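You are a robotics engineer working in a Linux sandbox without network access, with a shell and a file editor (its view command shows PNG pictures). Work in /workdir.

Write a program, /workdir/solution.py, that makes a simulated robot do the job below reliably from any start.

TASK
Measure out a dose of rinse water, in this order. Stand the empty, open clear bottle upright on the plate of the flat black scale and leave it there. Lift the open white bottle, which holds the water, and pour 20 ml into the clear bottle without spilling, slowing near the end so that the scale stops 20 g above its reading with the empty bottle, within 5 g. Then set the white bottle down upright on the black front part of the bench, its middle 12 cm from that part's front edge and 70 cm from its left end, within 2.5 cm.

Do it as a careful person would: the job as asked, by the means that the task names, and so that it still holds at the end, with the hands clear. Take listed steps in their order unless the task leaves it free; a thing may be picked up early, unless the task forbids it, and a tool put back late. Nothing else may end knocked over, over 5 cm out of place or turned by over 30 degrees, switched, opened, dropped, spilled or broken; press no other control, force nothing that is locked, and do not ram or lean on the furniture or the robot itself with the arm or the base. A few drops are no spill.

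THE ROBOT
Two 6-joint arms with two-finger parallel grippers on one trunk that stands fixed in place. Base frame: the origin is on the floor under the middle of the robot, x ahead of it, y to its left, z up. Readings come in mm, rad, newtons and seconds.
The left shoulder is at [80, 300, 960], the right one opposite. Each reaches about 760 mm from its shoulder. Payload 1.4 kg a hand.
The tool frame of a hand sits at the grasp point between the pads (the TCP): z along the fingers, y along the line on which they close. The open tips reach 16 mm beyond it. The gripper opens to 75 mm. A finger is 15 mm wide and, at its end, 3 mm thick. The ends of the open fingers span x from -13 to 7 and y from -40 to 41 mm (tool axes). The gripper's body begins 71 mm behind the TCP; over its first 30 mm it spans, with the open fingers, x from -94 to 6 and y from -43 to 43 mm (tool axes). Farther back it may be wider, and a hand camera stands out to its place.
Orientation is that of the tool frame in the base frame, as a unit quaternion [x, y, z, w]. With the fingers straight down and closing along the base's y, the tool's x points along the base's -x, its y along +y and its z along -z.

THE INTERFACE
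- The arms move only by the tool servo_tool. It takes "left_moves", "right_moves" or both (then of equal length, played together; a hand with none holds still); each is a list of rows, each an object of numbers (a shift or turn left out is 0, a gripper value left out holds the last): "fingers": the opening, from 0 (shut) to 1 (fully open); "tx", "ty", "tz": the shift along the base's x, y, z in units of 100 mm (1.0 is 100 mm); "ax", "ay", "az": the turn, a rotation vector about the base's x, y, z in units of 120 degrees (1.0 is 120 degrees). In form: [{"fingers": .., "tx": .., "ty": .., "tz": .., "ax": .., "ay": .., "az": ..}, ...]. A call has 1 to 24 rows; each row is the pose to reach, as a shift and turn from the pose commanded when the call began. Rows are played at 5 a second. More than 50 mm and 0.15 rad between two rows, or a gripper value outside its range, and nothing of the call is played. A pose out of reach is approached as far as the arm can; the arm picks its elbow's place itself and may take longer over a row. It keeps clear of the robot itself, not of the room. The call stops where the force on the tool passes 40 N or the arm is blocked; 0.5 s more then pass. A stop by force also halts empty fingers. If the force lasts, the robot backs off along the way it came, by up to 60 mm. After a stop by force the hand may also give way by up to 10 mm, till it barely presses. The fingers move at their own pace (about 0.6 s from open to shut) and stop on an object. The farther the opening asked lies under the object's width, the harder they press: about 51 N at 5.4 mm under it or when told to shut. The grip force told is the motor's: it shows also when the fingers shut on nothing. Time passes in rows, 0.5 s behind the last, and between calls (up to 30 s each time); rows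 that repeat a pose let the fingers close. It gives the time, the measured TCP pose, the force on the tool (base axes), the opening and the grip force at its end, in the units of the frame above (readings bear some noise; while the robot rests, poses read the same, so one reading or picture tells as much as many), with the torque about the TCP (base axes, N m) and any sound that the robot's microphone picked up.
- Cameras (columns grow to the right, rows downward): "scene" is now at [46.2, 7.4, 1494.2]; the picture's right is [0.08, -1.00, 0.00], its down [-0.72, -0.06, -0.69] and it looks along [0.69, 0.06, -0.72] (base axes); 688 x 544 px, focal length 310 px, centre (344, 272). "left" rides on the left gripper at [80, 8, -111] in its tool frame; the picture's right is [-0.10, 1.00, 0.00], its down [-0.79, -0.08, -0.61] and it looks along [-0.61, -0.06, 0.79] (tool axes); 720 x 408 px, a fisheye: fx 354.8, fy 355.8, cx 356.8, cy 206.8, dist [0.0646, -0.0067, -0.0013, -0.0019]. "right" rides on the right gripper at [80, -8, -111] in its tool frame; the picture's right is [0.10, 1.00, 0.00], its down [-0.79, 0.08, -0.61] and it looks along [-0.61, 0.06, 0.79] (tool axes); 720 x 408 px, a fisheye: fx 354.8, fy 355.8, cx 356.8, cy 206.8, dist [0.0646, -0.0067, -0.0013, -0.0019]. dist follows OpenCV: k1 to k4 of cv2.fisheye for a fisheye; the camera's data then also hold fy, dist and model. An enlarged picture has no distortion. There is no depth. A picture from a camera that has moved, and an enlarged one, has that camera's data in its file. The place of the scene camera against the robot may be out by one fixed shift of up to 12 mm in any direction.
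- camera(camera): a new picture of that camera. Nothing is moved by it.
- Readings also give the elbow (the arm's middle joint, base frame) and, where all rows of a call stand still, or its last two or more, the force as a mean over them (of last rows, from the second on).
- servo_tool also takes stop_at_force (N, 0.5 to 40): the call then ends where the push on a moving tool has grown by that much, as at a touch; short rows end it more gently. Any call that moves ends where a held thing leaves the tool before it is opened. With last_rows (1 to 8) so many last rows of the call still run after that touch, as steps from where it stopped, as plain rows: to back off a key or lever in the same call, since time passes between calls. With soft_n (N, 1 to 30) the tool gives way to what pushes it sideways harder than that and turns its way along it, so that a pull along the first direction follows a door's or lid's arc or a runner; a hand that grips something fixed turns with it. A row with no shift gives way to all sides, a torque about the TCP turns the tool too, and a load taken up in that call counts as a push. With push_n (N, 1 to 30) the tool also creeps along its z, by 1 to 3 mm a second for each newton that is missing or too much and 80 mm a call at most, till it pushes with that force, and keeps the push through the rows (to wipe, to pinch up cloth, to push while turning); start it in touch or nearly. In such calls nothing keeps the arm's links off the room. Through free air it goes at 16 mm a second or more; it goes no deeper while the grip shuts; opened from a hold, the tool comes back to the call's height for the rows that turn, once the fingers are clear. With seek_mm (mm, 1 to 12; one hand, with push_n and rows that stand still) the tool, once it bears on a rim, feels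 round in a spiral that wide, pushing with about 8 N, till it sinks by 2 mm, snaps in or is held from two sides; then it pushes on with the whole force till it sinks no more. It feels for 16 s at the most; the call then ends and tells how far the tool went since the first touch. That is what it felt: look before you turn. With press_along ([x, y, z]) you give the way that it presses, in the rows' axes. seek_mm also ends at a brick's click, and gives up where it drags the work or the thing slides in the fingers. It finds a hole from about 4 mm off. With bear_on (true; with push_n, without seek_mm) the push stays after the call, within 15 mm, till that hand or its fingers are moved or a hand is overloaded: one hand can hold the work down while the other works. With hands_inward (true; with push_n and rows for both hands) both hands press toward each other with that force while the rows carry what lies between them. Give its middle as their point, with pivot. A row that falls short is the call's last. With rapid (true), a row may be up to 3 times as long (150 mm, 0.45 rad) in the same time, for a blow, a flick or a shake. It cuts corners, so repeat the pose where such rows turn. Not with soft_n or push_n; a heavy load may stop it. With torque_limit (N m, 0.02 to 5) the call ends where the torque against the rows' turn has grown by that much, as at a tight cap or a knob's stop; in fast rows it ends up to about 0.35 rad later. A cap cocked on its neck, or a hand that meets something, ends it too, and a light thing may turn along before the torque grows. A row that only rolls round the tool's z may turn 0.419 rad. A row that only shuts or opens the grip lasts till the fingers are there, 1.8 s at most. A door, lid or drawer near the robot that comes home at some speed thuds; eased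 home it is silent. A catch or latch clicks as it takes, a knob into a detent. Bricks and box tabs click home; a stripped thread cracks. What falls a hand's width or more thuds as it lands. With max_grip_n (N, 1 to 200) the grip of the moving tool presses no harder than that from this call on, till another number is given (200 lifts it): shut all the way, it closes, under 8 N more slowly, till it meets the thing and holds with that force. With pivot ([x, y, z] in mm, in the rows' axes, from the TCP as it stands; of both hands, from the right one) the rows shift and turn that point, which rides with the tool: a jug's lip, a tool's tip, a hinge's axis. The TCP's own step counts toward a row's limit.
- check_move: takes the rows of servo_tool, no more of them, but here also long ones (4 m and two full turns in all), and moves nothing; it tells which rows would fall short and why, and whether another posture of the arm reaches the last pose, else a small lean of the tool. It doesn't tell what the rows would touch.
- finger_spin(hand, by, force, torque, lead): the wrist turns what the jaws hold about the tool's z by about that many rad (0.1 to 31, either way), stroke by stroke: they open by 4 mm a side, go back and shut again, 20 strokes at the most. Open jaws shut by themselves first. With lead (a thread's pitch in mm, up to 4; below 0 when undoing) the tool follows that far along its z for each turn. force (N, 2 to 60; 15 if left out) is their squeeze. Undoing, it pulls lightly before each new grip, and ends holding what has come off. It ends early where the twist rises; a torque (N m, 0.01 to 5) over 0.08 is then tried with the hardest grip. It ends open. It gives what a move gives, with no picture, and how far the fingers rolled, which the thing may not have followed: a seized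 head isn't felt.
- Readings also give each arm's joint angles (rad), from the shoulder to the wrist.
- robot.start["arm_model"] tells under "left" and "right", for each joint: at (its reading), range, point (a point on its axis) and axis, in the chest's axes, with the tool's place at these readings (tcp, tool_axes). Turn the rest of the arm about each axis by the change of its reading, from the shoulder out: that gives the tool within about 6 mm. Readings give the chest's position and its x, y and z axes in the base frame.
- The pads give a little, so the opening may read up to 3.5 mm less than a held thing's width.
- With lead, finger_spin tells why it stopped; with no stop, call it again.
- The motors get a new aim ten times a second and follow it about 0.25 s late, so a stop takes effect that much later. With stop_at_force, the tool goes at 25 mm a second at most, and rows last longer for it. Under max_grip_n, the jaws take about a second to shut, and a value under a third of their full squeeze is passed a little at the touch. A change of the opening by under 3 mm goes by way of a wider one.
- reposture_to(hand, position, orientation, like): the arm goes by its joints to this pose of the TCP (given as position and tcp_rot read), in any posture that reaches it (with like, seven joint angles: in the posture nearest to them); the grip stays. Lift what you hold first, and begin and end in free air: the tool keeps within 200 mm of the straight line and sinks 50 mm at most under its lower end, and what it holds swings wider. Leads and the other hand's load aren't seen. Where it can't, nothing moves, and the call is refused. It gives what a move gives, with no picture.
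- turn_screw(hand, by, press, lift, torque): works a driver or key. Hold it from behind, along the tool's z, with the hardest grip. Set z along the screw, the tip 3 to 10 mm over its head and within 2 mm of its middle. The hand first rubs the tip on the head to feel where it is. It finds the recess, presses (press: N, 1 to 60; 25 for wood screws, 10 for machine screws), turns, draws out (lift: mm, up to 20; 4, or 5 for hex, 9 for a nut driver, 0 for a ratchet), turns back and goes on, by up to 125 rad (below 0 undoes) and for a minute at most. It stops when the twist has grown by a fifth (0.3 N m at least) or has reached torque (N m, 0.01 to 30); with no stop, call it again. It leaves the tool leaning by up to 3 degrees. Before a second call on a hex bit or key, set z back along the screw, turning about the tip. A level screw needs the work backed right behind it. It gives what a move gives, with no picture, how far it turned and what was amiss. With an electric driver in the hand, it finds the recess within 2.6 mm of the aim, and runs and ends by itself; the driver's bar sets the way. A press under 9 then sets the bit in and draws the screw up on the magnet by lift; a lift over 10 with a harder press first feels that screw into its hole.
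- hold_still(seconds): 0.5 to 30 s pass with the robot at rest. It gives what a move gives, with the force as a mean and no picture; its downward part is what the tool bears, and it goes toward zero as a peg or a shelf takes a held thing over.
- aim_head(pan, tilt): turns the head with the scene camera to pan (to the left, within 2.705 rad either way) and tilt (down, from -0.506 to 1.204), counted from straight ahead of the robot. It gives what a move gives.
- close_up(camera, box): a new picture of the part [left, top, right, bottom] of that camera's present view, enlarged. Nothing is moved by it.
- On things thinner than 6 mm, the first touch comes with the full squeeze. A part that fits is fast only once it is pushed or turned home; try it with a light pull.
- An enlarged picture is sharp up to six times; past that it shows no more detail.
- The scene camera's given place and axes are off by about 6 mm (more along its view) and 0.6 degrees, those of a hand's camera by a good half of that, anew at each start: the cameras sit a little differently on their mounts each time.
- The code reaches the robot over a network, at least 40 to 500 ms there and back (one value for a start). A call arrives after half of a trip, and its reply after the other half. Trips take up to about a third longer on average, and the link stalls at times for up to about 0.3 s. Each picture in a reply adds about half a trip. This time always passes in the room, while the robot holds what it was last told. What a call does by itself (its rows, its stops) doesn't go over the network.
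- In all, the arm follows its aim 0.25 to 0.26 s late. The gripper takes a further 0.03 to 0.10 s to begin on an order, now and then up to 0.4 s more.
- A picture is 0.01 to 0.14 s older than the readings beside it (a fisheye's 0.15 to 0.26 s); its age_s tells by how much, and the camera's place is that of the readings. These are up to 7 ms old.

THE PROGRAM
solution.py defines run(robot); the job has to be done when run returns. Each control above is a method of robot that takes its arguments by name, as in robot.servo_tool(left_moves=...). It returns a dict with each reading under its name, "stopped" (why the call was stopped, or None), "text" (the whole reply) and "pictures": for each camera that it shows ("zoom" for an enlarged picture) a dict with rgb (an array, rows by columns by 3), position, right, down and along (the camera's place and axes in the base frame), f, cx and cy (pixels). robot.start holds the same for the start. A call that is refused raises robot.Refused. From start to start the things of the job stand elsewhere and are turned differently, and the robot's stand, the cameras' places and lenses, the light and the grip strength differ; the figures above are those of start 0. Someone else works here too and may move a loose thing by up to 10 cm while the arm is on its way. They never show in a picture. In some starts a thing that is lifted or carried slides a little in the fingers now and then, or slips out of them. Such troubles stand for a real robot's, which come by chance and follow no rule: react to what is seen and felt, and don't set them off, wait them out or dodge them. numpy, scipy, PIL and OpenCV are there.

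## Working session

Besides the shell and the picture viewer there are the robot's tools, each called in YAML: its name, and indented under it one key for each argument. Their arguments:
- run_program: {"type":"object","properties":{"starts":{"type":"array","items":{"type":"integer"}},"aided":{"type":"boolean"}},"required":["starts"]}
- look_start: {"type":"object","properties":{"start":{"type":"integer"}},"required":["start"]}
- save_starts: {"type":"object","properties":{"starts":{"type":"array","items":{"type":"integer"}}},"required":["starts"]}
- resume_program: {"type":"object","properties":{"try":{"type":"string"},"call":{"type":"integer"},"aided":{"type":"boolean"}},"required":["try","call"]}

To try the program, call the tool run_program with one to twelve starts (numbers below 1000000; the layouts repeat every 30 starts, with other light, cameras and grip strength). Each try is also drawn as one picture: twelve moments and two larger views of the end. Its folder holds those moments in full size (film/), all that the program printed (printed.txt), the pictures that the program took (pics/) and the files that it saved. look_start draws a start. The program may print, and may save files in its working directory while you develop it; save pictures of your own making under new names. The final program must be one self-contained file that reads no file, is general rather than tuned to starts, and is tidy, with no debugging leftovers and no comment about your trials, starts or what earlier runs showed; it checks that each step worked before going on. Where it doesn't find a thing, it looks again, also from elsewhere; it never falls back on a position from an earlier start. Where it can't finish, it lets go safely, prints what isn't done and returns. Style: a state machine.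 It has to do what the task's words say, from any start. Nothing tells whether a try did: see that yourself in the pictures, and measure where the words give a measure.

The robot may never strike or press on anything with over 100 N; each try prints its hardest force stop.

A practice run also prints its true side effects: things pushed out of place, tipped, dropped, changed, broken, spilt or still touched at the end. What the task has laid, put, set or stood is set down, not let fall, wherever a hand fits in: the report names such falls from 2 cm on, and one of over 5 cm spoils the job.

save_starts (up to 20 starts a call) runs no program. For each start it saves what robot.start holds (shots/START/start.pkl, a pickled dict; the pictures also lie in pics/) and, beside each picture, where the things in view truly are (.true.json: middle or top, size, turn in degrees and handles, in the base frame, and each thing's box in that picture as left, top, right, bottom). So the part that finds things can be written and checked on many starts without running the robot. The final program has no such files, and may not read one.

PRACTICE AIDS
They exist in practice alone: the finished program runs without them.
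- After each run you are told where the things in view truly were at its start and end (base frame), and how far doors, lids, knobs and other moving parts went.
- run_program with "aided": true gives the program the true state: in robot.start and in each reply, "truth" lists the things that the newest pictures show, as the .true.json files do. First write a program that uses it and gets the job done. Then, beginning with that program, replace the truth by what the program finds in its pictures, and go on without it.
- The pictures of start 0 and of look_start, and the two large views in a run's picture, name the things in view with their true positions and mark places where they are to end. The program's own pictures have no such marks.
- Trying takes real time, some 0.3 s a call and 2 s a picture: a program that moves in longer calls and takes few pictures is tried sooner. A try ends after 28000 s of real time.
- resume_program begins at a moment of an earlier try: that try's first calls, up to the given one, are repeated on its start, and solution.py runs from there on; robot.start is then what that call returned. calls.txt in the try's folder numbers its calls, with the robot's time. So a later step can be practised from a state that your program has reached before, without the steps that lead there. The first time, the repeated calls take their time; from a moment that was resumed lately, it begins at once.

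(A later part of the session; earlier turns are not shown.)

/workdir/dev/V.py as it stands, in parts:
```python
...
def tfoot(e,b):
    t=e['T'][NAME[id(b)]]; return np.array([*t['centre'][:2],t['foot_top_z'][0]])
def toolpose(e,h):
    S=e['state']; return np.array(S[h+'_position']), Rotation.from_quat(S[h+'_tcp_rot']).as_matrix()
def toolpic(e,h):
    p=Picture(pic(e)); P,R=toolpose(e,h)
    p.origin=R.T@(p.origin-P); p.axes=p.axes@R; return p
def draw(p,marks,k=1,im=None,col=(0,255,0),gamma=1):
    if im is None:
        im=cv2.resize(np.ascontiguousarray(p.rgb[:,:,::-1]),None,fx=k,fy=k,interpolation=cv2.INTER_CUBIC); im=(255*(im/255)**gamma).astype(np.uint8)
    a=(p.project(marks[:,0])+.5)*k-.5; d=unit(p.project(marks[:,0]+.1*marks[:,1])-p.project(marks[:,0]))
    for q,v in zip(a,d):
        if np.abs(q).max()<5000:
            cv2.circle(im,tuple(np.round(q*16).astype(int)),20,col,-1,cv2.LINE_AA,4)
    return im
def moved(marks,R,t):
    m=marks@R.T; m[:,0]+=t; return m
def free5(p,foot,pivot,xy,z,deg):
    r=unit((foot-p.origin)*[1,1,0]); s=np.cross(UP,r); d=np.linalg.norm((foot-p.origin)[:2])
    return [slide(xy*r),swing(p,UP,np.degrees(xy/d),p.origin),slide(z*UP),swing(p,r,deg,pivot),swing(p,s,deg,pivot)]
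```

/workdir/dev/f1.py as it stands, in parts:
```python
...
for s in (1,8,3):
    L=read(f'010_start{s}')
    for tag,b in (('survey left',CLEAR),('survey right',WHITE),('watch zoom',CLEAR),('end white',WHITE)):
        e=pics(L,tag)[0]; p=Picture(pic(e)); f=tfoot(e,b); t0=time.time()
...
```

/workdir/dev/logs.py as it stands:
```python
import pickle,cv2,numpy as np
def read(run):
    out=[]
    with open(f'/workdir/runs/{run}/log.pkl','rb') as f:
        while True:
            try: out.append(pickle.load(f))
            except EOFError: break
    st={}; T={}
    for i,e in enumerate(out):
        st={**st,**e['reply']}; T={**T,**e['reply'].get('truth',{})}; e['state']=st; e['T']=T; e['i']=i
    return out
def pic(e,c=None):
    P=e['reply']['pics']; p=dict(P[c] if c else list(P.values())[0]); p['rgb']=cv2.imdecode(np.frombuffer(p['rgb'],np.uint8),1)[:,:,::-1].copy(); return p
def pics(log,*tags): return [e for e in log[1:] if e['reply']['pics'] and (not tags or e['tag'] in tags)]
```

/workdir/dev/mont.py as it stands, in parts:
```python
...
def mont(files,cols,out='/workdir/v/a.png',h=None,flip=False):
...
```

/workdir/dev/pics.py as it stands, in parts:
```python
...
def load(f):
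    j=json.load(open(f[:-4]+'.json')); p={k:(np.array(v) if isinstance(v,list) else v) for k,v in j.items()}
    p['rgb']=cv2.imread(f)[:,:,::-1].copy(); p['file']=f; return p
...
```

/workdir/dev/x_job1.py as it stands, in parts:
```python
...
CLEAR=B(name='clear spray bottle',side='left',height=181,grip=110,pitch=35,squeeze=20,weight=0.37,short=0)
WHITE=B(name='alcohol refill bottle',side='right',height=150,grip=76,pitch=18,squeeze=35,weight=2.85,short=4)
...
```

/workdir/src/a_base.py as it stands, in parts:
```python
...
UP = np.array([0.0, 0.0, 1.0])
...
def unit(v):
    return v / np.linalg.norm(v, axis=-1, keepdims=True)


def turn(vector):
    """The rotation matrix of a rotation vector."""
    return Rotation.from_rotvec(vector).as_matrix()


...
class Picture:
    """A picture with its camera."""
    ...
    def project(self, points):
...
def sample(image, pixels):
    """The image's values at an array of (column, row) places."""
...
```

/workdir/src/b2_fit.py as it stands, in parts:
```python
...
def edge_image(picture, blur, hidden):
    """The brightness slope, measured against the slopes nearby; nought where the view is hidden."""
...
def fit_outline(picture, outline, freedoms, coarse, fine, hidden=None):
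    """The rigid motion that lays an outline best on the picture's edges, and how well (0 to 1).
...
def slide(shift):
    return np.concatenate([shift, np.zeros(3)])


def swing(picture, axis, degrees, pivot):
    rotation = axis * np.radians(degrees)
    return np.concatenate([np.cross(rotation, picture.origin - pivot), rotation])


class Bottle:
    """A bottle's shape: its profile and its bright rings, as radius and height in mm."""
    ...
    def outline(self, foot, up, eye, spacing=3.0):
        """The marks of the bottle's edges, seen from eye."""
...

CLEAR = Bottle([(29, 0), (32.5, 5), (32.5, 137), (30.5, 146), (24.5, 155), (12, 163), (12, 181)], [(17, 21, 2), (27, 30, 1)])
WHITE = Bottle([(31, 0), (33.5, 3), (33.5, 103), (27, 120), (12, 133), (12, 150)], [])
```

View /workdir/v/a.png

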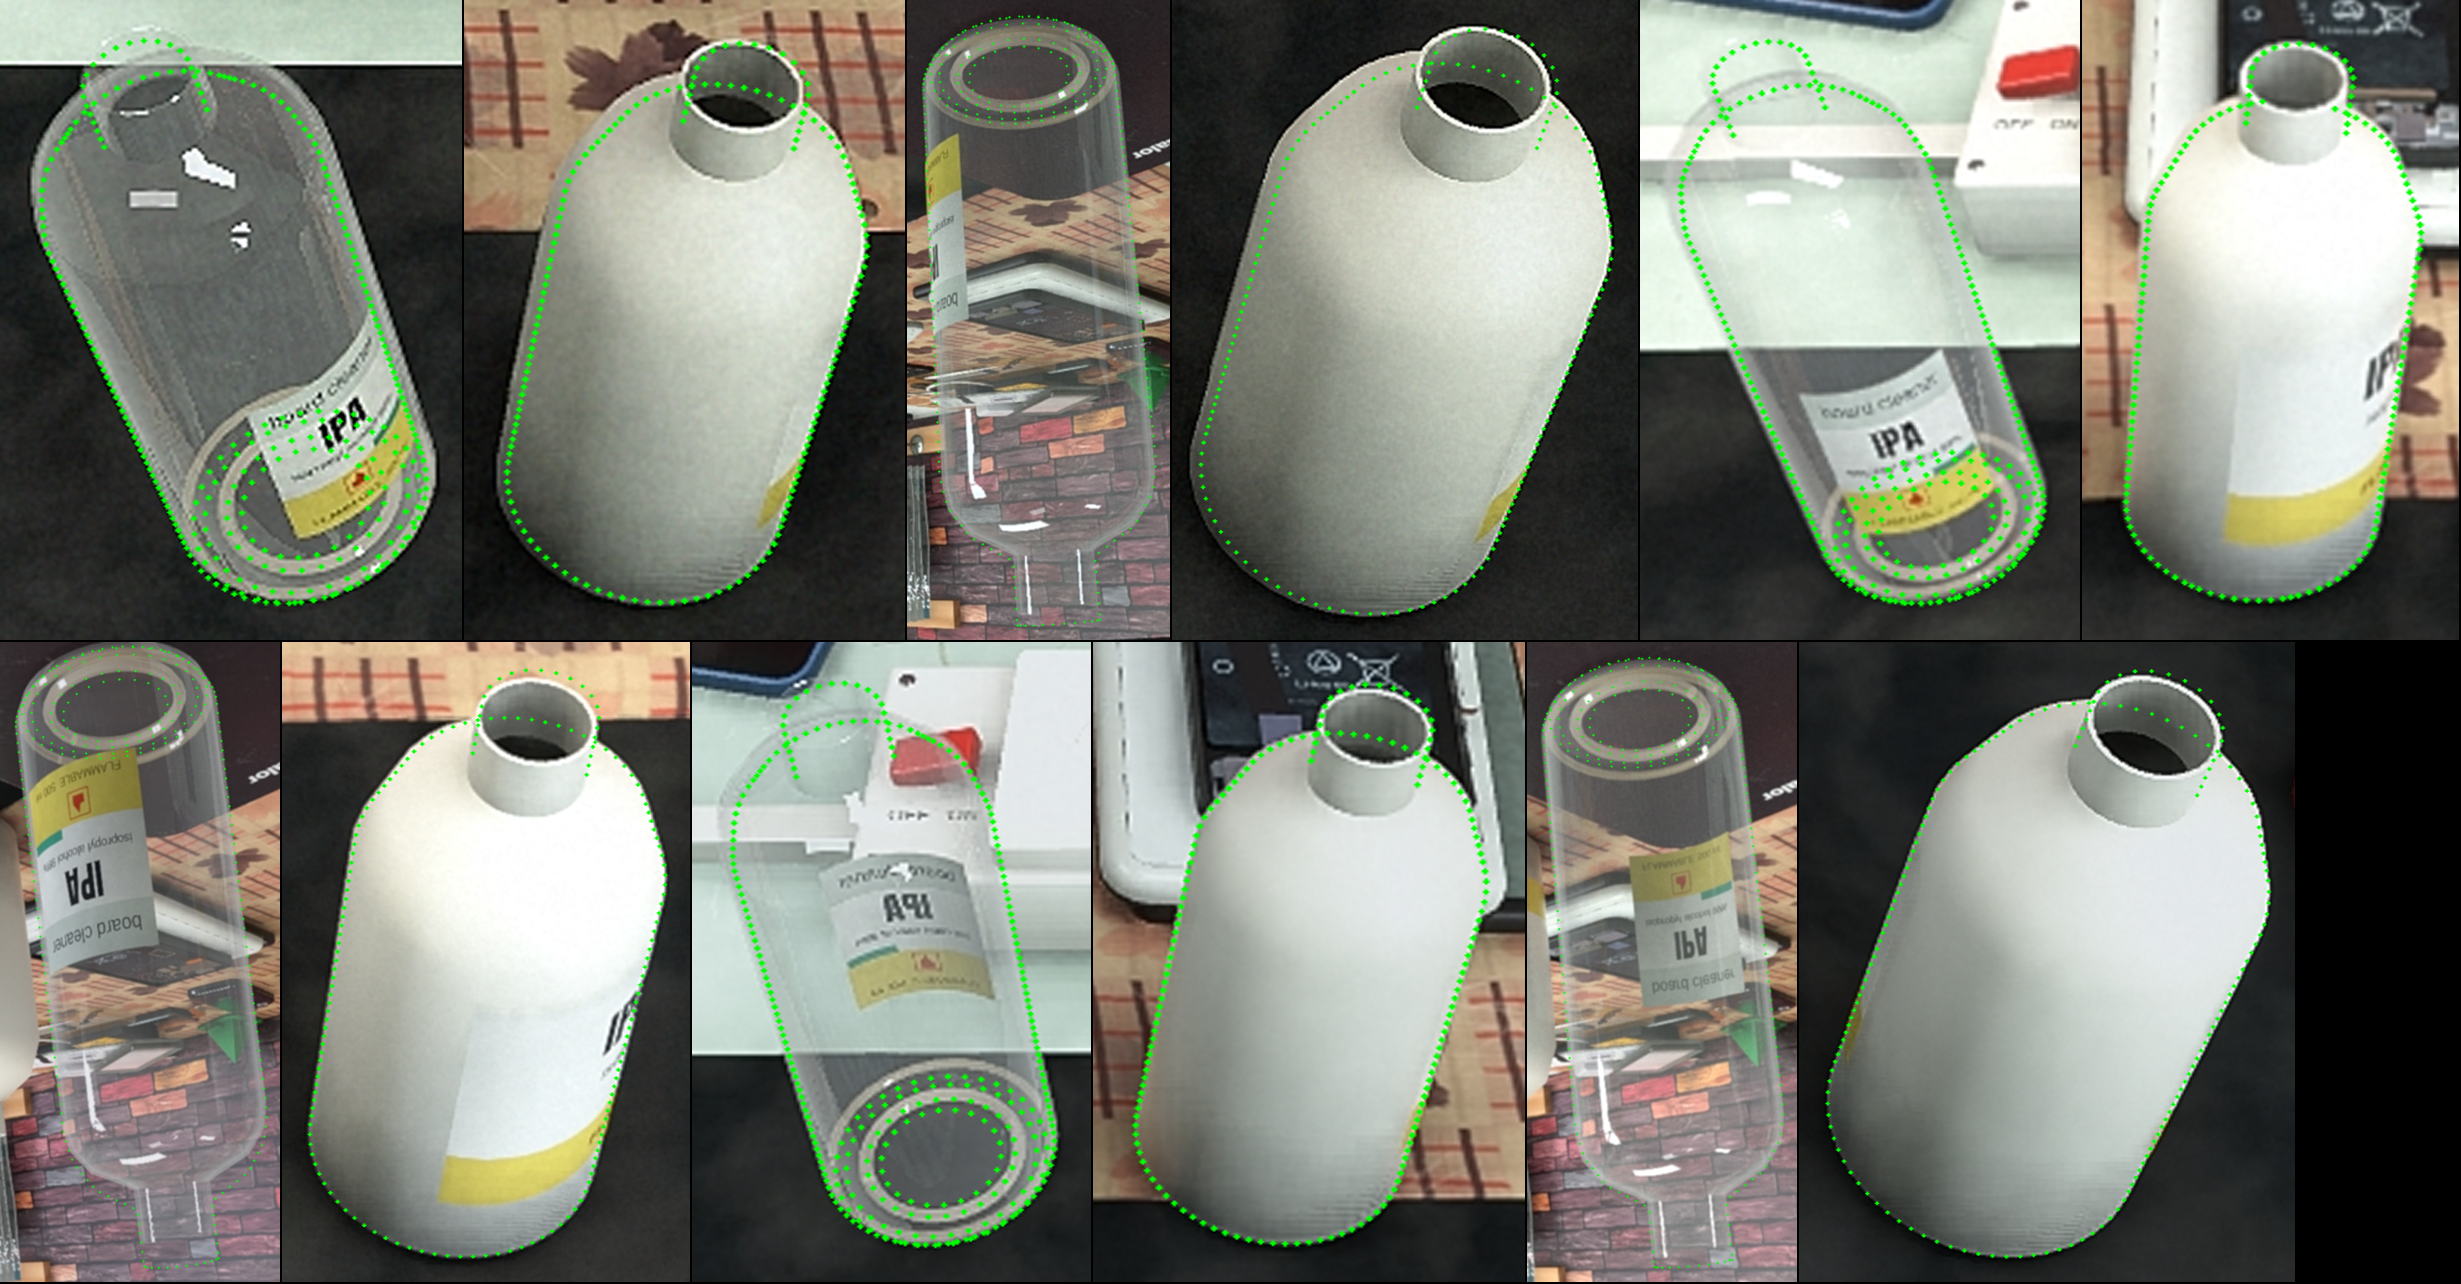

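```bash
cd /workdir; cat > dev/f2.py <<'EOF'
from V import *
from scipy.optimize import least_squares
from scipy.spatial import cKDTree
which=sys.argv[1]
if which=='w':
    mk=lambda v:Bottle([(v[0],0),(v[1],v[2]),(v[1],v[3]),(v[4],v[5]),(v[6],v[7]),(v[6],150)],[]); v=np.array([32,34,3,103,27.5,120,12.5,133.]); b0=WHITE
    tags=('survey right','end white','far','s120','s55')
else:
    mk=lambda v:Bottle([(v[0],0),(v[1],v[2]),(v[1],v[3]),(v[4],v[5]),(v[6],v[7]),(v[8],v[9]),(v[8],181)],[(v[10],v[11],v[12]),(v[13],v[14],v[15])]); v=np.array([30,33,4,137,31,146,25,155,12.3,163,19,22.5,4,29.5,32,5]); b0=CLEAR
    tags=('survey left','watch zoom','far','s120')
D=[]
for s in (1,8,3):
    L=read(f'010_start{s}'); seen=set()
    for e in pics(L,*tags):
        cam=e['args']['camera']
        if cam not in('scene','right' if which=='w' else 'left') or e['tag'] in seen: continue
        seen.add(e['tag'])
        p=Picture(pic(e)); f=tfoot(e,b0); b=mk(v)
        fr=free5(p,f,toolpose(e,cam)[0],10,4,4) if cam!='scene' else free5(p,f,f,12,3,.5)
        R,t,q=fit_outline(p,lambda eye:b.outline(f,UP,eye),fr,3,.5); F,U=R@f+t,R@UP
        print(s,e['tag'],F-f,round(q,2)); D.append(dict(p=p,F=F,U=U,f=f,cam=cam,k=p.focal[0]/np.linalg.norm(F+80*U-p.origin),e=e))
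def model(b,d,x,sp):
    m=b.outline(d['F']+x[:3],turn([*x[3:]/100,0])@d['U'],d['p'].origin,sp); a=d['p'].project(m[:,0])
    eye=d['p'].origin; t=np.cross(m[:,1],m[:,0]-eye); t=unit(d['p'].project(m[:,0]+.1*unit(t))-a); n=t[:,::-1]*[1,-1]
    return a,n*np.sign((n*(d['p'].project(m[:,0]+.1*m[:,1])-a)).sum(1))[:,None]
X=np.zeros((len(D),5))
for it in range(4):
    for d,x in zip(D,X):
        a,n=model(mk(v),d,x,1.5); E=edge_image(d['p'],max(.8,.3*d['k']),None); w=(2,1.5,1,1)[it]; o=np.linspace(-w,w,41)*d['k']
        r=np.einsum('mok,mk->mo',sample(E,a[:,None]+o[:,None]*n[:,None]),n); j=r.argmax(1); ok=(r.max(1)>.7)&(j>0)&(j<40)
        d['pts']=(a+o[j][:,None]*n)[ok]; d['n']=n[ok]
    def res1(b,d,x):
        a,n=model(b,d,x,.4); j=cKDTree(np.hstack([a,n*4*d['k']])).query(np.hstack([d['pts'],d['n']*4*d['k']]))[1]
        r=((d['pts']-a[j])*n[j]).sum(1)/max(1,.4*d['k'])
        ray=unit(d['F']-d['p'].origin); pr=[(d['F']+x[:3]-d['f'])@ray/5,*(turn([*x[3:]/100,0])@d['U'])[:2]/.007] if d['cam']=='scene' else [0,0,0]
        return np.concatenate([r,np.array(pr)*.7])
    for k in range(3):
        r0=[res1(mk(v),d,x) for d,x in zip(D,X)]; N=len(v); H=np.zeros((N+X.size,)*2); g=np.zeros(N+X.size)
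        for i,(d,x,r) in enumerate(zip(D,X,r0)):
            J=np.zeros((len(r),N+X.size))
            for a in range(N): J[:,a]=(res1(mk(v+.1*np.eye(N)[a]),d,x)-r)/.1
            for a in range(5): J[:,N+5*i+a]=(res1(mk(v),d,x+.1*np.eye(5)[a])-r)/.1
            J=np.clip(J,-8,8); w=1/(1+(r/.5)**2); w[-3:]=1; H+=J.T@(J*w[:,None]); g+=J.T@(r*w)
        st=-np.linalg.solve(H+np.diag([2]*N+[.02]*X.size),g); v=v+st[:N]; X+=st[N:].reshape(X.shape)
    print(np.round(v,2).tolist(),np.median(np.abs(np.concatenate(r0))))
for d,x,r in zip(D,X,r0): print(d['e']['tag'],d['F']+x[:3]-d['f'],'dist',np.round(np.linalg.norm(d['F']+x[:3]-d['p'].origin)-np.linalg.norm(d['f']-d['p'].origin),1),np.round(np.median(np.abs(r)),2),len(r))
pickle.dump((v,D,X),open(f'/tmp/shape_{which}.pkl','wb'))
EOF
(python dev/f2.py w > /tmp/w.txt &  python dev/f2.py c > /tmp/c.txt; wait); cat /tmp/w.txt /tmp/c.txt
```

```text
1 survey right [ 7.2  8.1 13.2] 0.85
1 far [2.3 8.3 7.7] 0.94
1 s120 [-1.7  4.7  8.7] 0.96
1 s55 [-2.2  1.8  7.8] 1.06
1 end white [ 4.   8.5 16.6] 1.02
8 survey right [12.4 -6.   7.7] 0.86
8 far [ 1.5 12.3  1.4] 0.82
8 s120 [-0.2  9.   2.1] 0.86
8 s55 [0.2 5.9 3.4] 0.98
8 end white [ 8.2 -5.8 12.8] 1.02
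3 survey right [ -5.1 -10.    4.7] 0.91
3 far [15.3 10.3 24.4] 0.91
3 s120 [-6.3  6.7 20.6] 0.87
3 s55 [-0.7  8.1 16.4] 0.91
3 end white [-5.5 -9.2  8.3] 1.07
[32.18, 34.44, 2.81, 103.66, 28.29, 121.22, 12.59, 133.56] 0.27789947808418536
[31.91, 34.46, 2.9, 103.84, 28.26, 121.51, 12.65, 133.72] 0.2735369806199265
[31.76, 34.45, 2.95, 103.91, 28.24, 121.56, 12.66, 133.76] 0.2647988197807244
[31.48, 34.42, 3.05, 103.99, 28.2, 121.62, 12.66, 133.81] 0.26068233119775175
survey right [ 7.1  8.2 14.3] dist -9.3 0.21 288
far [2.6 8.5 7.2] dist 2.5 0.24 254
s120 [0.1 5.3 8.3] dist 0.9 0.23 275
s55 [1.  2.9 6.9] dist 0.8 0.26 284
end white [ 6.3  7.6 14. ] dist -10.3 0.22 305
survey right [12.6 -6.1  7.3] dist 3.7 0.25 258
far [ 3.4 13.2  0.7] dist 7.0 0.25 225
s120 [ 3.2 10.4  1.3] dist 6.4 0.29 248
s55 [3.7 7.3 2.5] dist 5.5 0.28 256
end white [11.9 -6.8  8.1] dist 1.5 0.21 307
survey right [ -0.5 -11.9  -1.5] dist 3.4 0.25 274
far [17.6 11.3 24.2] dist 11.4 0.42 214
s120 [-8.9  6.3 19.3] dist -9.1 0.28 250
s55 [ 3.6  9.  16.1] dist 3.5 0.49 241
end white [ -1.5 -11.7   1.3] dist 1.5 0.22 303
1 survey left [10.4 14.2  6.6] 0.53
1 far [12.8 -4.  27.5] 0.74
1 s120 [ 6.9 -2.6 27.9] 0.66
1 watch zoom [  9.3 -10.1  27.8] 0.75
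8 survey left [11.4 -3.2  2.3] 0.53
8 far [ -7.9  -4.8 -16.4] 0.65
8 s120 [ -5.   -3.5 -15.3] 0.73
8 watch zoom [ -5.4   3.8 -11.6] 0.74
3 survey left [ -4.6 -11.4   1.3] 0.59
3 far [-2.3 -8.4  4.9] 0.62
3 s120 [-4.9 -6.4  4.1] 0.64
3 watch zoom [-4.4 -5.7  8.5] 0.8
[29.67, 33.2, 4.32, 137.58, 31.65, 146.96, 25.53, 154.86, 12.48, 161.92, 19.28, 23.62, 2.88, 29.13, 32.5, 4.71] 0.4238153625339805
[29.83, 33.29, 4.34, 138.16, 31.71, 147.05, 25.52, 155.01, 12.54, 161.72, 19.33, 23.9, 2.49, 29.1, 32.68, 4.58] 0.3547777393798637
[30.03, 33.34, 4.33, 138.45, 31.69, 147.18, 25.64, 154.99, 12.56, 161.72, 19.39, 23.98, 2.3, 29.12, 32.79, 4.48] 0.32196102552338063
[30.22, 33.37, 4.27, 138.4, 31.69, 147.26, 25.65, 155.01, 12.57, 161.75, 19.43, 24.02, 2.14, 29.14, 32.83, 4.37] 0.3212554610665207
survey left [10.5 13.9  7.6] dist 2.4 0.31 370
far [13.2 -4.1 28.5] dist -2.3 0.35 455
s120 [ 8.4 -2.9 28.7] dist -1.3 0.44 404
watch zoom [ 10.3 -10.5  28. ] dist -0.0 0.44 506
survey left [12.  -3.1  3. ] dist 4.2 0.29 391
far [ -6.4  -4.9 -16.5] dist 3.8 0.25 387
s120 [ -0.9  -3.6 -16.1] dist 5.7 0.28 466
watch zoom [ -4.5   3.1 -11.6] dist 1.6 0.37 490
survey left [ -4.  -11.2   0.9] dist -5.3 0.24 422
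far [-1.8 -8.5  5.7] dist -2.7 0.27 378
s120 [-2.5 -7.   4.4] dist -2.3 0.28 406
watch zoom [-3.5 -6.4  8.2] dist -3.1 0.38 518
```

```bash
cd /workdir; python - <<'EOF'
import re
s=open('src/b2_fit.py').read()
i=s.index('CLEAR = Bottle')
s=s[:i]+'''CLEAR = Bottle([(30.2, 0), (33.3, 4.3), (33.3, 138.4), (31.6, 147.2), (25.6, 155), (12.5, 161.8), (12.5, 181)],
               [(19.4, 24, 2.1), (29.1, 32.8, 4.4)])
WHITE = Bottle([(31.5, 0), (34.3, 3), (34.3, 104), (28.1, 121.6), (12.5, 133.8), (12.5, 150)], [])
'''
open('src/b2_fit.py','w').write(s)
EOF
cat > dev/f3.py <<'EOF'
from V import *
ims=[]
for s in (1,8,3):
    L=read(f'010_start{s}'); b=CLEAR
    e=pics(L,'watch zoom')[0]; p=Picture(pic(e)); f=tfoot(e,b)
    R,t,q=fit_outline(p,lambda eye:b.outline(f,UP,eye),free5(p,f,toolpose(e,'left')[0],8,4,4),3,.4); F,U=R@f+t,R@UP
    E=pics(L,'lip'); print(s,len(E),[x['i'] for x in E])
    for e in (E[1],E[2],E[-3]):
        p=Picture(pic(e)); ims.append(draw(p,b.outline(F,U,p.origin),1,gamma=.7)[::-1,::-1])
mont(ims,3,h=460)
EOF
python dev/f3.py
```

```text
1 13 [58, 62, 65, 73, 80, 87, 94, 99, 102, 105, 110, 117, 120]
8 6 [54, 58, 61, 69, 76, 83]
3 14 [56, 60, 63, 69, 72, 79, 86, 93, 100, 107, 112, 115, 118, 123]
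```

View /workdir/v/a.png

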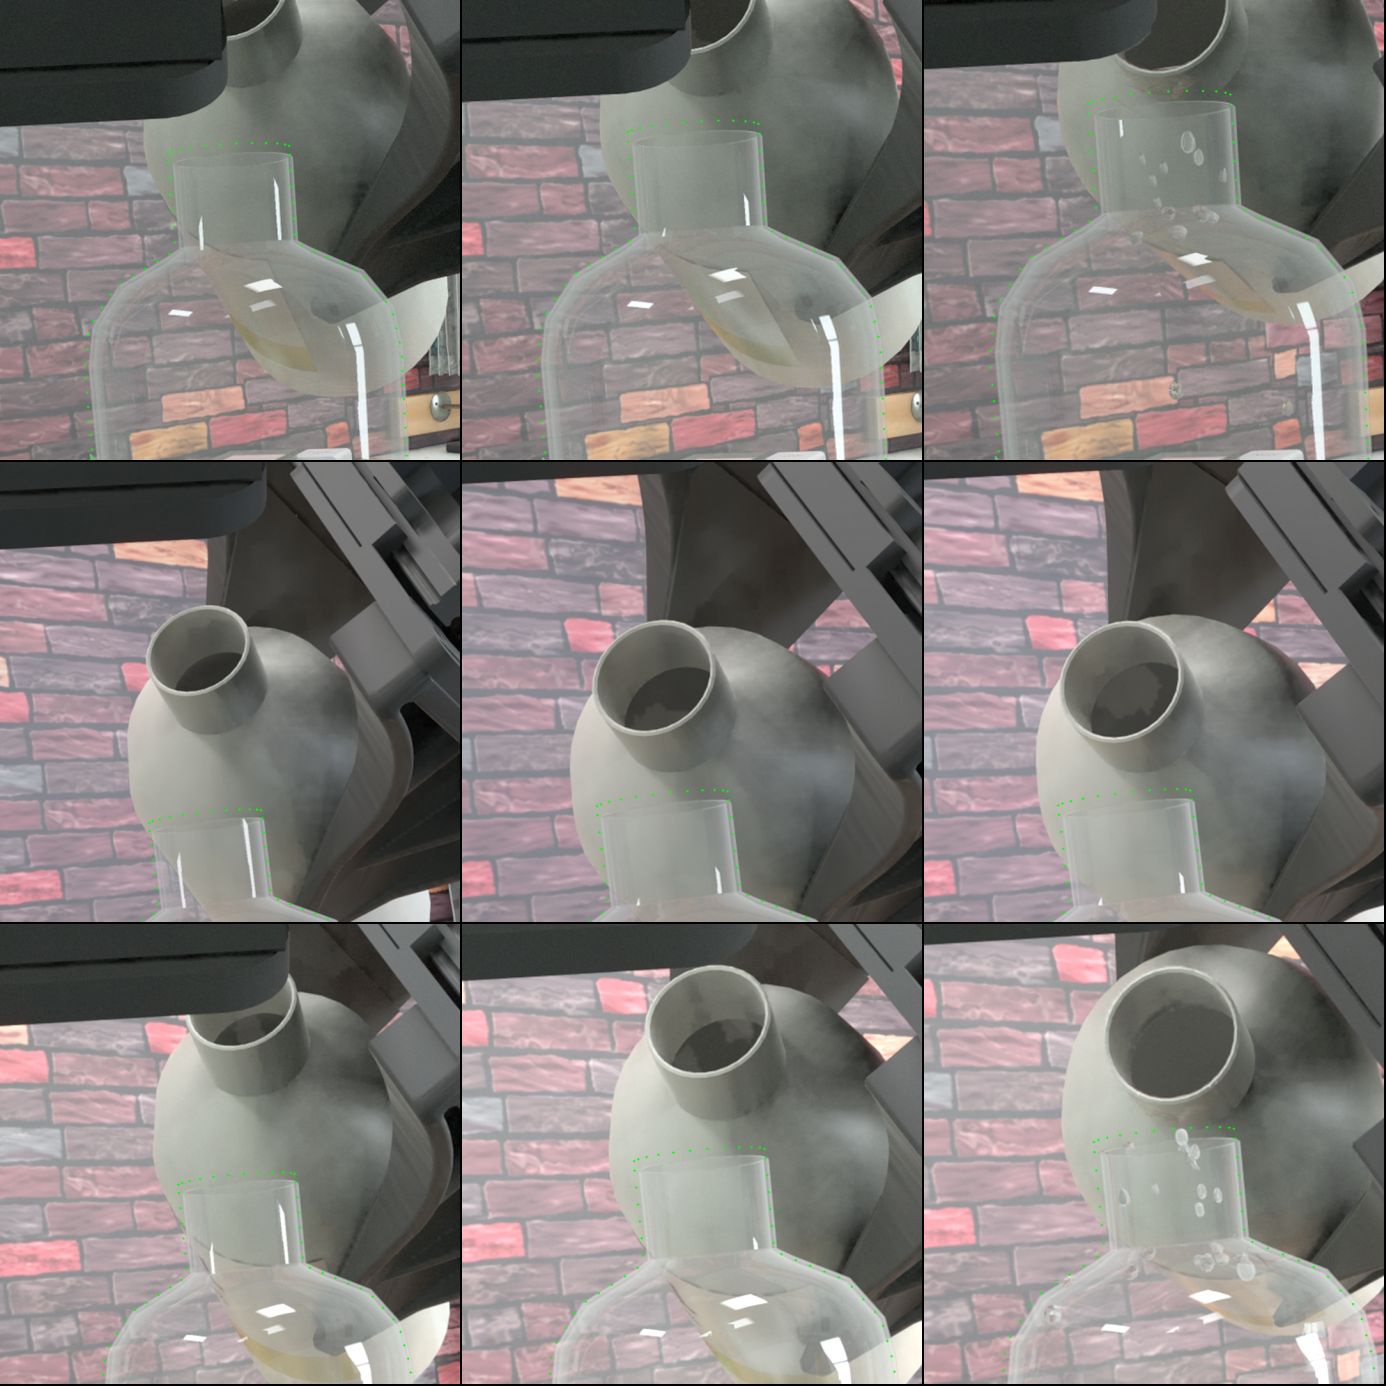

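```bash
cd /workdir; python - <<'EOF'
s=open('src/b2_fit.py').read()
i=s.index('CLEAR = Bottle')
s=s[:i]+'''CLEAR = Bottle([(30.2, 0.4), (33.2, 4.7), (33.2, 138.8), (31.5, 147.6), (25.5, 155.4), (12.3, 162.3), (12.3, 179.8)],
               [(19.4, 24, 2.5), (29.1, 32.7, 4.8)])
WHITE = Bottle([(31.5, 0), (34.3, 3), (34.3, 104), (28.1, 121.6), (12.5, 133.8), (12.5, 150)], [])
'''
open('src/b2_fit.py','w').write(s)
EOF
cat > dev/f4.py <<'EOF'
from V import *
L=read('010_start8'); ims=[]
for e,h in zip(pics(L,'s120'),('left','right')):
    p=toolpic(e,h); print(p.origin)
    im=cv2.resize(np.ascontiguousarray(p.rgb[:,:,::-1]),None,fx=3,fy=3,interpolation=cv2.INTER_CUBIC); im=(255*(im/255)**.6).astype(np.uint8)
    for x in range(0,720,20): cv2.line(im,(x*3+1,0),(x*3+1,1224),(0,200,0) if x%100 else (255,255,0),1)
    for y in range(0,408,20): cv2.line(im,(0,y*3+1),(2160,y*3+1),(0,200,0) if y%100 else (255,255,0),1)
    ims.append(im[300:,300:1900])
mont(ims[1:],1)
EOF
python dev/f4.py
```

```text
[  81.     7.3 -110.5]
[  81.6   -6.6 -111.3]
```

View /workdir/v/a.png

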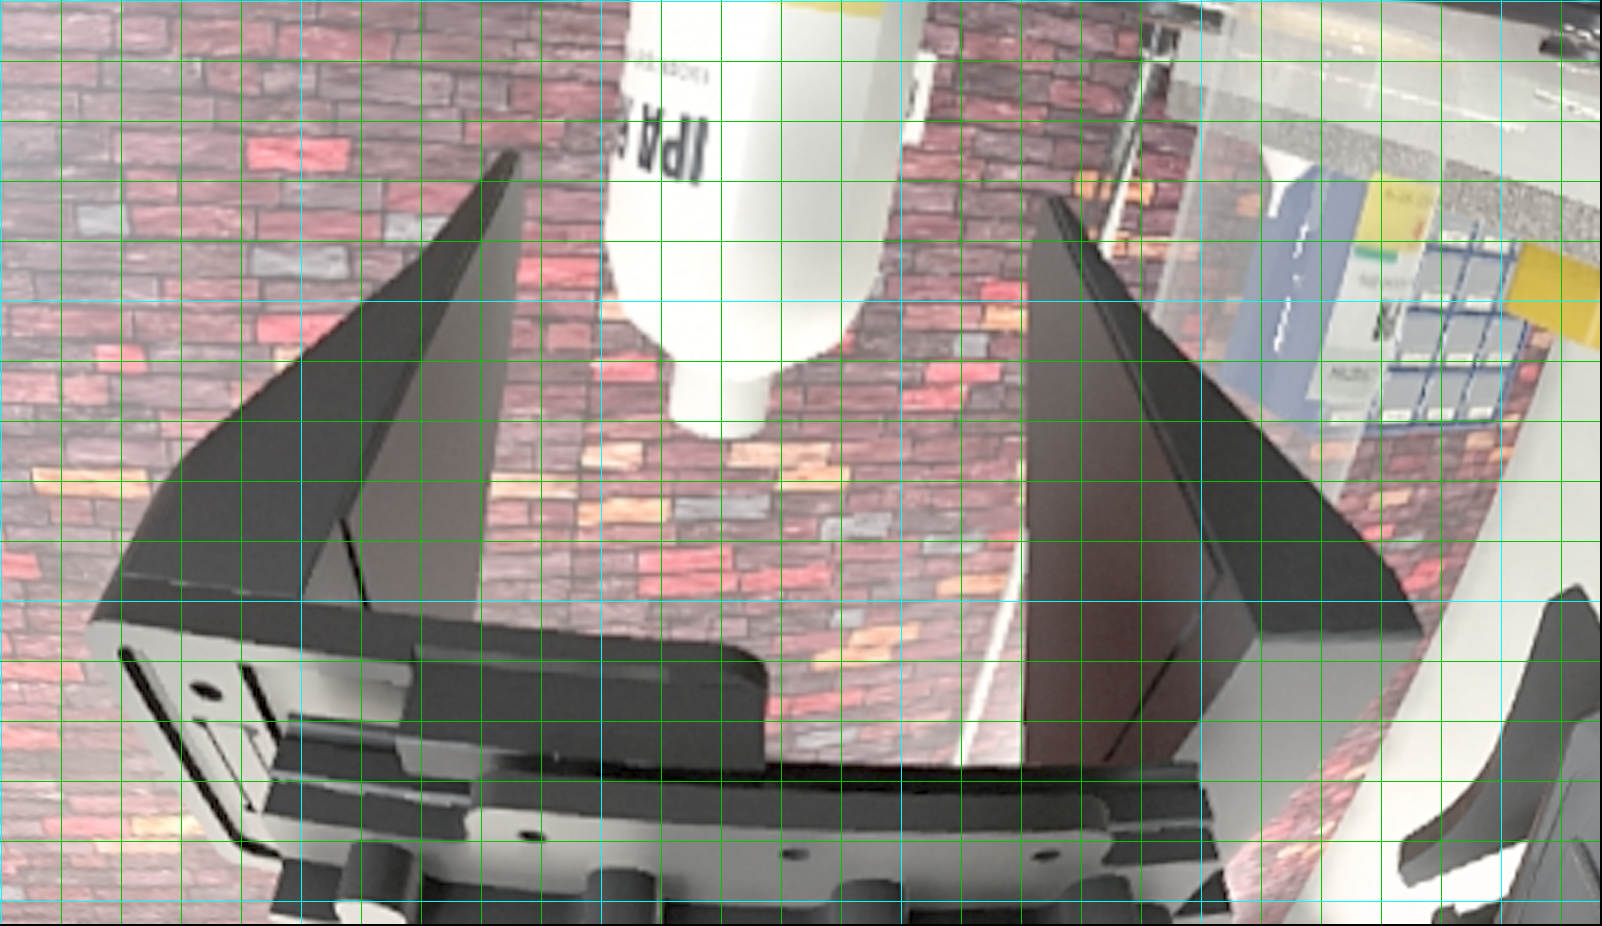

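```bash
cd /workdir; cat > dev/f5.py <<'EOF'
from V import *
from scipy.optimize import least_squares
L=read('010_start8'); e=pics(L,'s120')[1]; p=toolpic(e,'right')
def bp(px,ax,val,shift=np.zeros(3)):
    px=(np.array(px)+.5)/3-.5+100
    def pt(v): return np.insert(v,ax,val)
    return pt(least_squares(lambda v:p.project(pt(v))-px,[0,0.]).x)
for n,px,ax,val in [('tip-',(520,152),1,-37.5),('in-',(524,210),1,-37.5),('in-',(476,620),1,-37.5),('low-',(301,598),1,-37.5),('tip+',(1048,195),1,37.5),('in+',(1030,262),1,37.5),('in+',(1022,762),1,37.5),('low+',(1258,637),1,37.5)]+[('o',q,0,6) for q in [(505,148),(430,250),(180,465),(120,575),(86,630),(240,860),(1060,196),(1130,288),(1395,575),(1423,635),(1230,840),(476,620),(735,645),(768,680),(765,762),(1022,762)]]:
    print(n,px,bp(px,ax,val))
EOF
python dev/f5.py
```

```text
tip- (520, 152) [  0.4 -37.5  31.7]
in- (524, 210) [-11.1 -37.5  33.2]
in- (476, 620) [-49.6 -37.5 -18.7]
low- (301, 598) [ 12.3 -37.5 -62.3]
tip+ (1048, 195) [13.5 37.5  9.6]
in+ (1030, 262) [ 2.8 37.5  9.2]
in+ (1022, 762) [-37.2  37.5 -44.6]
low+ (1258, 637) [ 19.9  37.5 -66.2]
o (505, 148) [  6.  -37.8  22.7]
o (430, 250) [  6.  -41.8  -4.2]
o (180, 465) [  6. -58. -44.]
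o (120, 575) [  6.  -58.3 -58.2]
o (86, 630) [  6.  -58.9 -64.6]
o (240, 860) [  6.  -38.1 -82.4]
o (1060, 196) [ 6.  44.3 23. ]
o (1130, 288) [ 6.  49.1  0.4]
o (1395, 575) [  6.   67.3 -48.3]
o (1423, 635) [  6.   67.2 -56.3]
o (1230, 840) [  6.   38.2 -76.7]
o (476, 620) [  6.  -24.4 -58. ]
o (735, 645) [  6.   -2.2 -58.3]
o (768, 680) [  6.    0.7 -61.7]
o (765, 762) [  6.    0.4 -69.4]
o (1022, 762) [  6.   21.4 -68.9]
```

```bash
cd /workdir; cat > dev/f6.py <<'EOF'
from V import *
from scipy.optimize import least_squares
def line_marks(a,b,out,n):
    t=(np.arange(n)+.5)/n; P=np.array(a)+t[:,None]*(np.array(b)-a); return np.stack([P,np.tile(out,(n,1))],1)
def fingers(v,eye):
    M=[]
    for s in(-1,1):
        poly=[(v[0],37.5,v[1]),(v[2],37.5,v[3]),(6,37.5,16),(6,v[4],16),(6,v[5],-3),(6,v[6],v[7]),(6,v[8],-56)]
        poly=np.array(poly)*[1,s,1]
        for a,b,n,sg in zip(poly,poly[1:],(24,4,1,8,18,4),(-1,-1,0,1,1,1)):
            o=unit(np.cross(b-a,a-eye))*s
            M.append(line_marks(a,b,o,n))
    return np.concatenate(M)
v=np.array([-44,-30,-4,16,40.5,45.5,62,-45,62.5])
D=[]
for s in(1,8,3):
    L=read(f'010_start{s}')
    for tag in('far','s120'):
        for e,h in zip(pics(L,tag),('left','right')): D.append((s,h,toolpic(e,h)))
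m=fingers(v,D[0][2].origin); print(m[[0,40],1])
def fr(p): return [slide(3.5*a) for a in np.eye(3)]+[swing(p,a,.4,p.origin) for a in np.eye(3)]
def sgn(m): 
    m=m.copy(); 
    if m[0,1,1]<0: m[:,1]*=-1
    return m
for it in range(3):
    Ts=[]; ims=[]
    for s,h,p in D:
        R,t,q=fit_outline(p,lambda eye:sgn(fingers(v,eye)),fr(p),1.5,.3); Ts.append((R,t))
        if it==2: print(s,h,'tip',R@[0,0,0]+t,'cam',R@p.origin+t-p.origin,np.degrees(Rotation.from_matrix(R).as_rotvec()).round(2),round(q,2))
        ims.append(draw(p,moved(sgn(fingers(v,p.origin)),R,t),2,gamma=.6)[200:,200:1300])
    mean=np.mean([t for R,t in Ts],0); print('mean',mean)
    EE=[edge_image(p,1.2,None) for s,h,p in D]
    def sc(v):
        tot=0
        for (s,h,p),(R,t),E in zip(D,Ts,EE):
            m=moved(sgn(fingers(v,p.origin)),R,t); a=p.project(m[:,0]); n=unit(p.project(m[:,0]+.1*m[:,1])-a); tot+=(sample(E,a)*n).sum(1).mean()
        return tot/len(D)
    best=sc(v); rng=np.random.default_rng(it)
    for k in range(1200):
        w=v+rng.normal(0,.7,len(v))*(rng.random(len(v))<.3)*[1,1,1,0,1,1,1,1,1]; c=sc(w)
        if c>best: best,v=c,w
    print(v,best)
mont([ims[i] for i in(2,3,6,7,10,11)],2,h=380)
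EOF
python dev/f6.py
```

```text
[[-0.2  1.   0.2]
 [ 0.8 -0.6  0.2]]
mean [ 0.5  0.8 -3.4]
[-36.6 -25.8  -7.6  16.   42.3  45.   62.1 -45.   62.5] 1.0708293802060806
mean [ 0.4  0.8 -3.2]
[-36.2 -25.8  -7.6  16.   42.2  45.   62.1 -45.   62.1] 1.076220341197041
1 left tip [-1.1  2.2  0.9] cam [-1.1  1.6  0.9] [-0.4 -0.   0.1] 0.93
1 right tip [-3.  -0.9 -4. ] cam [-2.9 -0.5 -4. ] [ 0.3 -0.1 -0.1] 0.97
1 left tip [-0.9  2.3  0.4] cam [-0.9  1.7  0.5] [-0.4 -0.1  0.1] 0.96
1 right tip [-3.7 -0.8 -4.2] cam [-3.4 -0.5 -4. ] [ 0.2 -0.1 -0.1] 1.01
8 left tip [ 0.8 -1.7 -3.3] cam [ 0.7 -1.8 -3.3] [-0.3 -0.   0.3] 0.96
8 right tip [-0.3  3.3  0.7] cam [-0.4  3.2  0.7] [ 0.2  0.1 -0.3] 0.99
8 left tip [-0.1 -1.2 -3.4] cam [ 0.2 -1.5 -3.2] [-0.3 -0.2  0.2] 1.0
8 right tip [ 0.4  2.9 -0. ] cam [0.6 3.  0.1] [ 0.2 -0.1 -0.2] 1.02
3 left tip [ 2.7 -2.5 -4.2] cam [ 2.8 -2.3 -4.1] [ 0.  -0.1  0.1] 0.98
3 right tip [ 3.8  4.4 -7.7] cam [ 3.5  4.4 -8. ] [ 0.1  0.2 -0.1] 0.95
3 left tip [ 2.7 -2.4 -4. ] cam [ 2.8 -2.3 -3.9] [ 0.  -0.1  0.1] 1.01
3 right tip [ 3.4  4.  -8. ] cam [ 3.3  3.9 -8.1] [ 0.2  0.  -0.2] 0.99
mean [ 0.4  0.8 -3.1]
[-36.  -25.7  -7.6  16.   42.2  45.   62.1 -45.   62.1] 1.0753686698678007
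```

View /workdir/v/a.png

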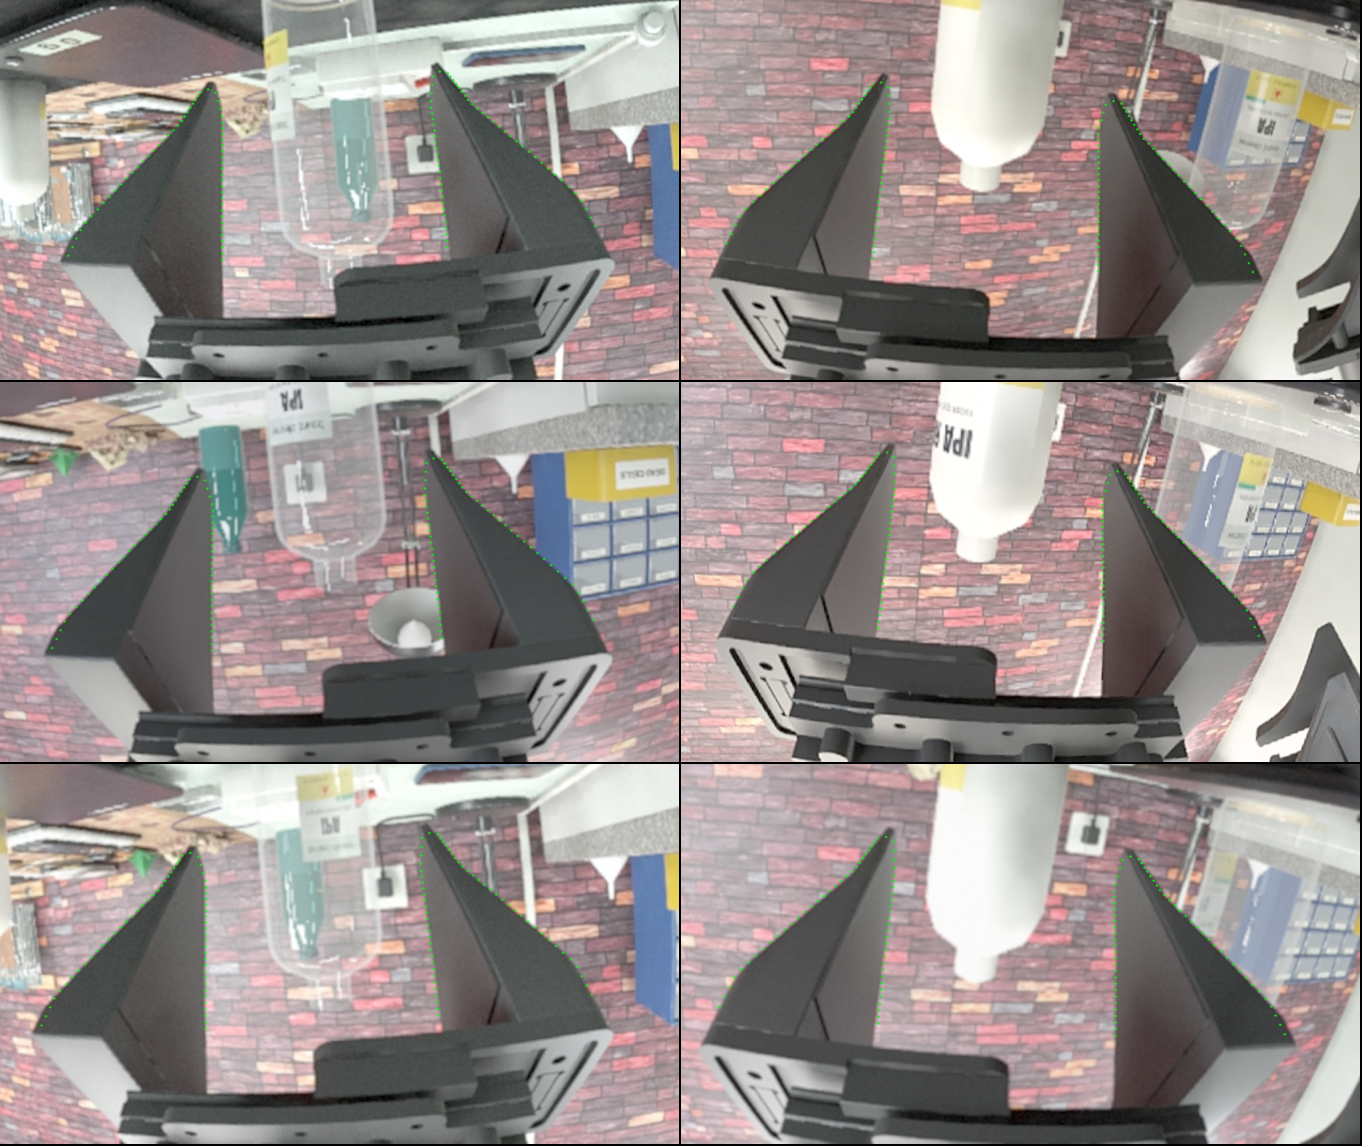

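```bash
cd /workdir; for s in 1 8 3; do echo "== $s"; grep -E "GRAMS|read tilt" runs/010_start$s/printed.txt | awk '/read tilt/{t=$3" "$5; next} {printf "%s[%s]%s  ", $1, t, $3}' | cut -c1-1500; echo; done
python - <<'EOF'
import json,numpy as np
for n in range(30):
    T={t['name']:t for t in json.load(open(f'shots/{n}/pics/000_scene.true.json'))['things']}
    if 'red refill cap' not in T: print(n,'no cap'); continue
    c=np.array(T['red refill cap']['centre'][:2]); w=np.array(T['alcohol refill bottle']['centre'][:2]); g=np.array(T['repair bench']['top'][:2])-[330,100]
    out=[]
    for p in (w,g):
        d=p-[80,-300]; d/=np.linalg.norm(d); r=c-p; out+=[round(r@d),round(r@[-d[1],d[0]])]
    s=np.array(T['parcel scale']['centre'][:2])
    print(n,out,'goal',g,'goal-scale',g-s,end=' | ' if n%2==0 else '\n')
EOF
```

```text
== 1
83.4[68.50 70]0  85.2[70.15 72]0  87.1[71.40 73]0  89.4[72.99 74]0  91.0[73.72 75]0  92.6[74.10 75]0  94.7[74.50 76]0  96.3[75.25 77]0  97.8[75.68 77]0  99.9[76.01 77]0  101.4[76.56 78]1  103.0[77.47 79]3  105.4[77.52 79]7  107.2[77.52 79]9  109.7[77.52 79]11  112.0[77.51 79]12  114.3[77.51 79]13  116.2[77.51 79]14  118.5[77.51 79]14  120.0[77.35 79]14  121.5[78.09 79]15  123.8[78.04 79]17  GRAMS[78.04 79]38  GRAMS[78.04 79]  GRAMS[78.04 79]  GRAMS[78.04 79]  GRAMS[78.04 79]  

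== 8
68.6[68.86 71]0  70.0[69.80 72]0  71.3[71.58 73]0  72.8[73.11 75]0  74.0[73.51 75]0  75.1[74.28 76]0  76.5[74.64 76]0  77.6[75.08 77]0  79.0[75.32 77]0  80.5[75.97 78]0  81.7[77.01 79]36  GRAMS[77.01 79]38  GRAMS[77.01 79]  GRAMS[77.01 79]  GRAMS[77.01 79]  GRAMS[77.01 79]  

== 3
83.4[68.65 67]0  85.2[70.07 69]3  87.6[70.06 69]0  90.0[71.62 70]1  91.8[72.92 72]3  93.4[73.75 72]1  95.6[73.96 73]1  97.2[74.74 73]0  98.8[75.08 74]0  101.0[75.55 74]1  102.6[75.82 75]0  104.2[76.83 75]0  106.3[76.96 76]0  107.9[77.34 76]0  109.5[78.08 77]0  111.7[78.59 77]0  113.4[79.19 78]0  115.0[79.97 79]1  117.2[80.22 79]8  119.1[80.24 79]11  121.5[80.24 79]13  123.9[80.23 79]14  126.3[80.29 79]16  128.2[80.29 79]17  GRAMS[80.29 79]38  GRAMS[80.29 79]  GRAMS[80.29 79]  GRAMS[80.29 79]  GRAMS[80.29 79]  

0 [-36, -127, 51, -133] goal [ 560. -140.] goal-scale [ -40. -233.] | 1 [-13, -137, 56, -131] goal [ 460. -190.] goal-scale [ -40. -234.]
2 [-86, -131, 46, -134] goal [ 510. -140.] goal-scale [ -93. -210.] | 3 [-95, -137, 72, -123] goal [ 460. -240.] goal-scale [-106. -210.]
4 [-64, -102, 46, -134] goal [ 510. -140.] goal-scale [ -98. -210.] | 5 [-21, -170, 74, -121] goal [ 510. -240.] goal-scale [ -40. -238.]
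6 [-4, -154, 72, -123] goal [ 460. -240.] goal-scale [ -40. -243.] | 7 [-66, -100, 46, -134] goal [ 510. -140.] goal-scale [ -97. -210.]
8 [-94, -134, 51, -133] goal [ 560. -140.] goal-scale [ -91. -210.] | 9 [-28, -181, 63, -127] goal [ 560. -190.] goal-scale [ -40. -239.]
10 [-64, -155, 40, -136] goal [ 460. -140.] goal-scale [ -40. -236.] | 11 [-73, -148, 56, -131] goal [ 460. -190.] goal-scale [ -86. -210.]
12 [-35, -147, 46, -134] goal [ 510. -140.] goal-scale [ -40. -240.] | 13 [-53, -147, 60, -129] goal [ 510. -190.] goal-scale [ -40. -239.]
14 [-30, -140, 63, -127] goal [ 560. -190.] goal-scale [ -66. -210.] | 15 [-74, -109, 60, -129] goal [ 510. -190.] goal-scale [ -80. -210.]
16 [-62, -140, 56, -131] goal [ 460. -190.] goal-scale [ -74. -210.] | 17 [-86, -122, 60, -129] goal [ 510. -190.] goal-scale [-101. -210.]
18 [-72, -87, 46, -134] goal [ 510. -140.] goal-scale [ -92. -210.] | 19 [-40, -191, 63, -127] goal [ 560. -190.] goal-scale [ -40. -244.]
20 [-30, -113, 60, -129] goal [ 510. -190.] goal-scale [ -26. -210.] | 21 [-79, -99, 60, -129] goal [ 510. -190.] goal-scale [ -89. -210.]
22 [-56, -142, 63, -127] goal [ 560. -190.] goal-scale [ -81. -210.] | 23 [-93, -116, 60, -129] goal [ 510. -190.] goal-scale [-101. -210.]
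24 [-104, -126, 40, -136] goal [ 460. -140.] goal-scale [-108. -210.] | 25 [-62, -134, 51, -133] goal [ 560. -140.] goal-scale [ -91. -210.]
26 [-15, -137, 60, -129] goal [ 510. -190.] goal-scale [ -40. -236.] | 27 [-18, -183, 76, -120] goal [ 560. -240.] goal-scale [ -40. -239.]
28 [-37, -118, 60, -129] goal [ 510. -190.] goal-scale [ -75. -210.] | 29 [-54, -98, 51, -133] goal [ 560. -140.] goal-scale [ -68. -210.]
```

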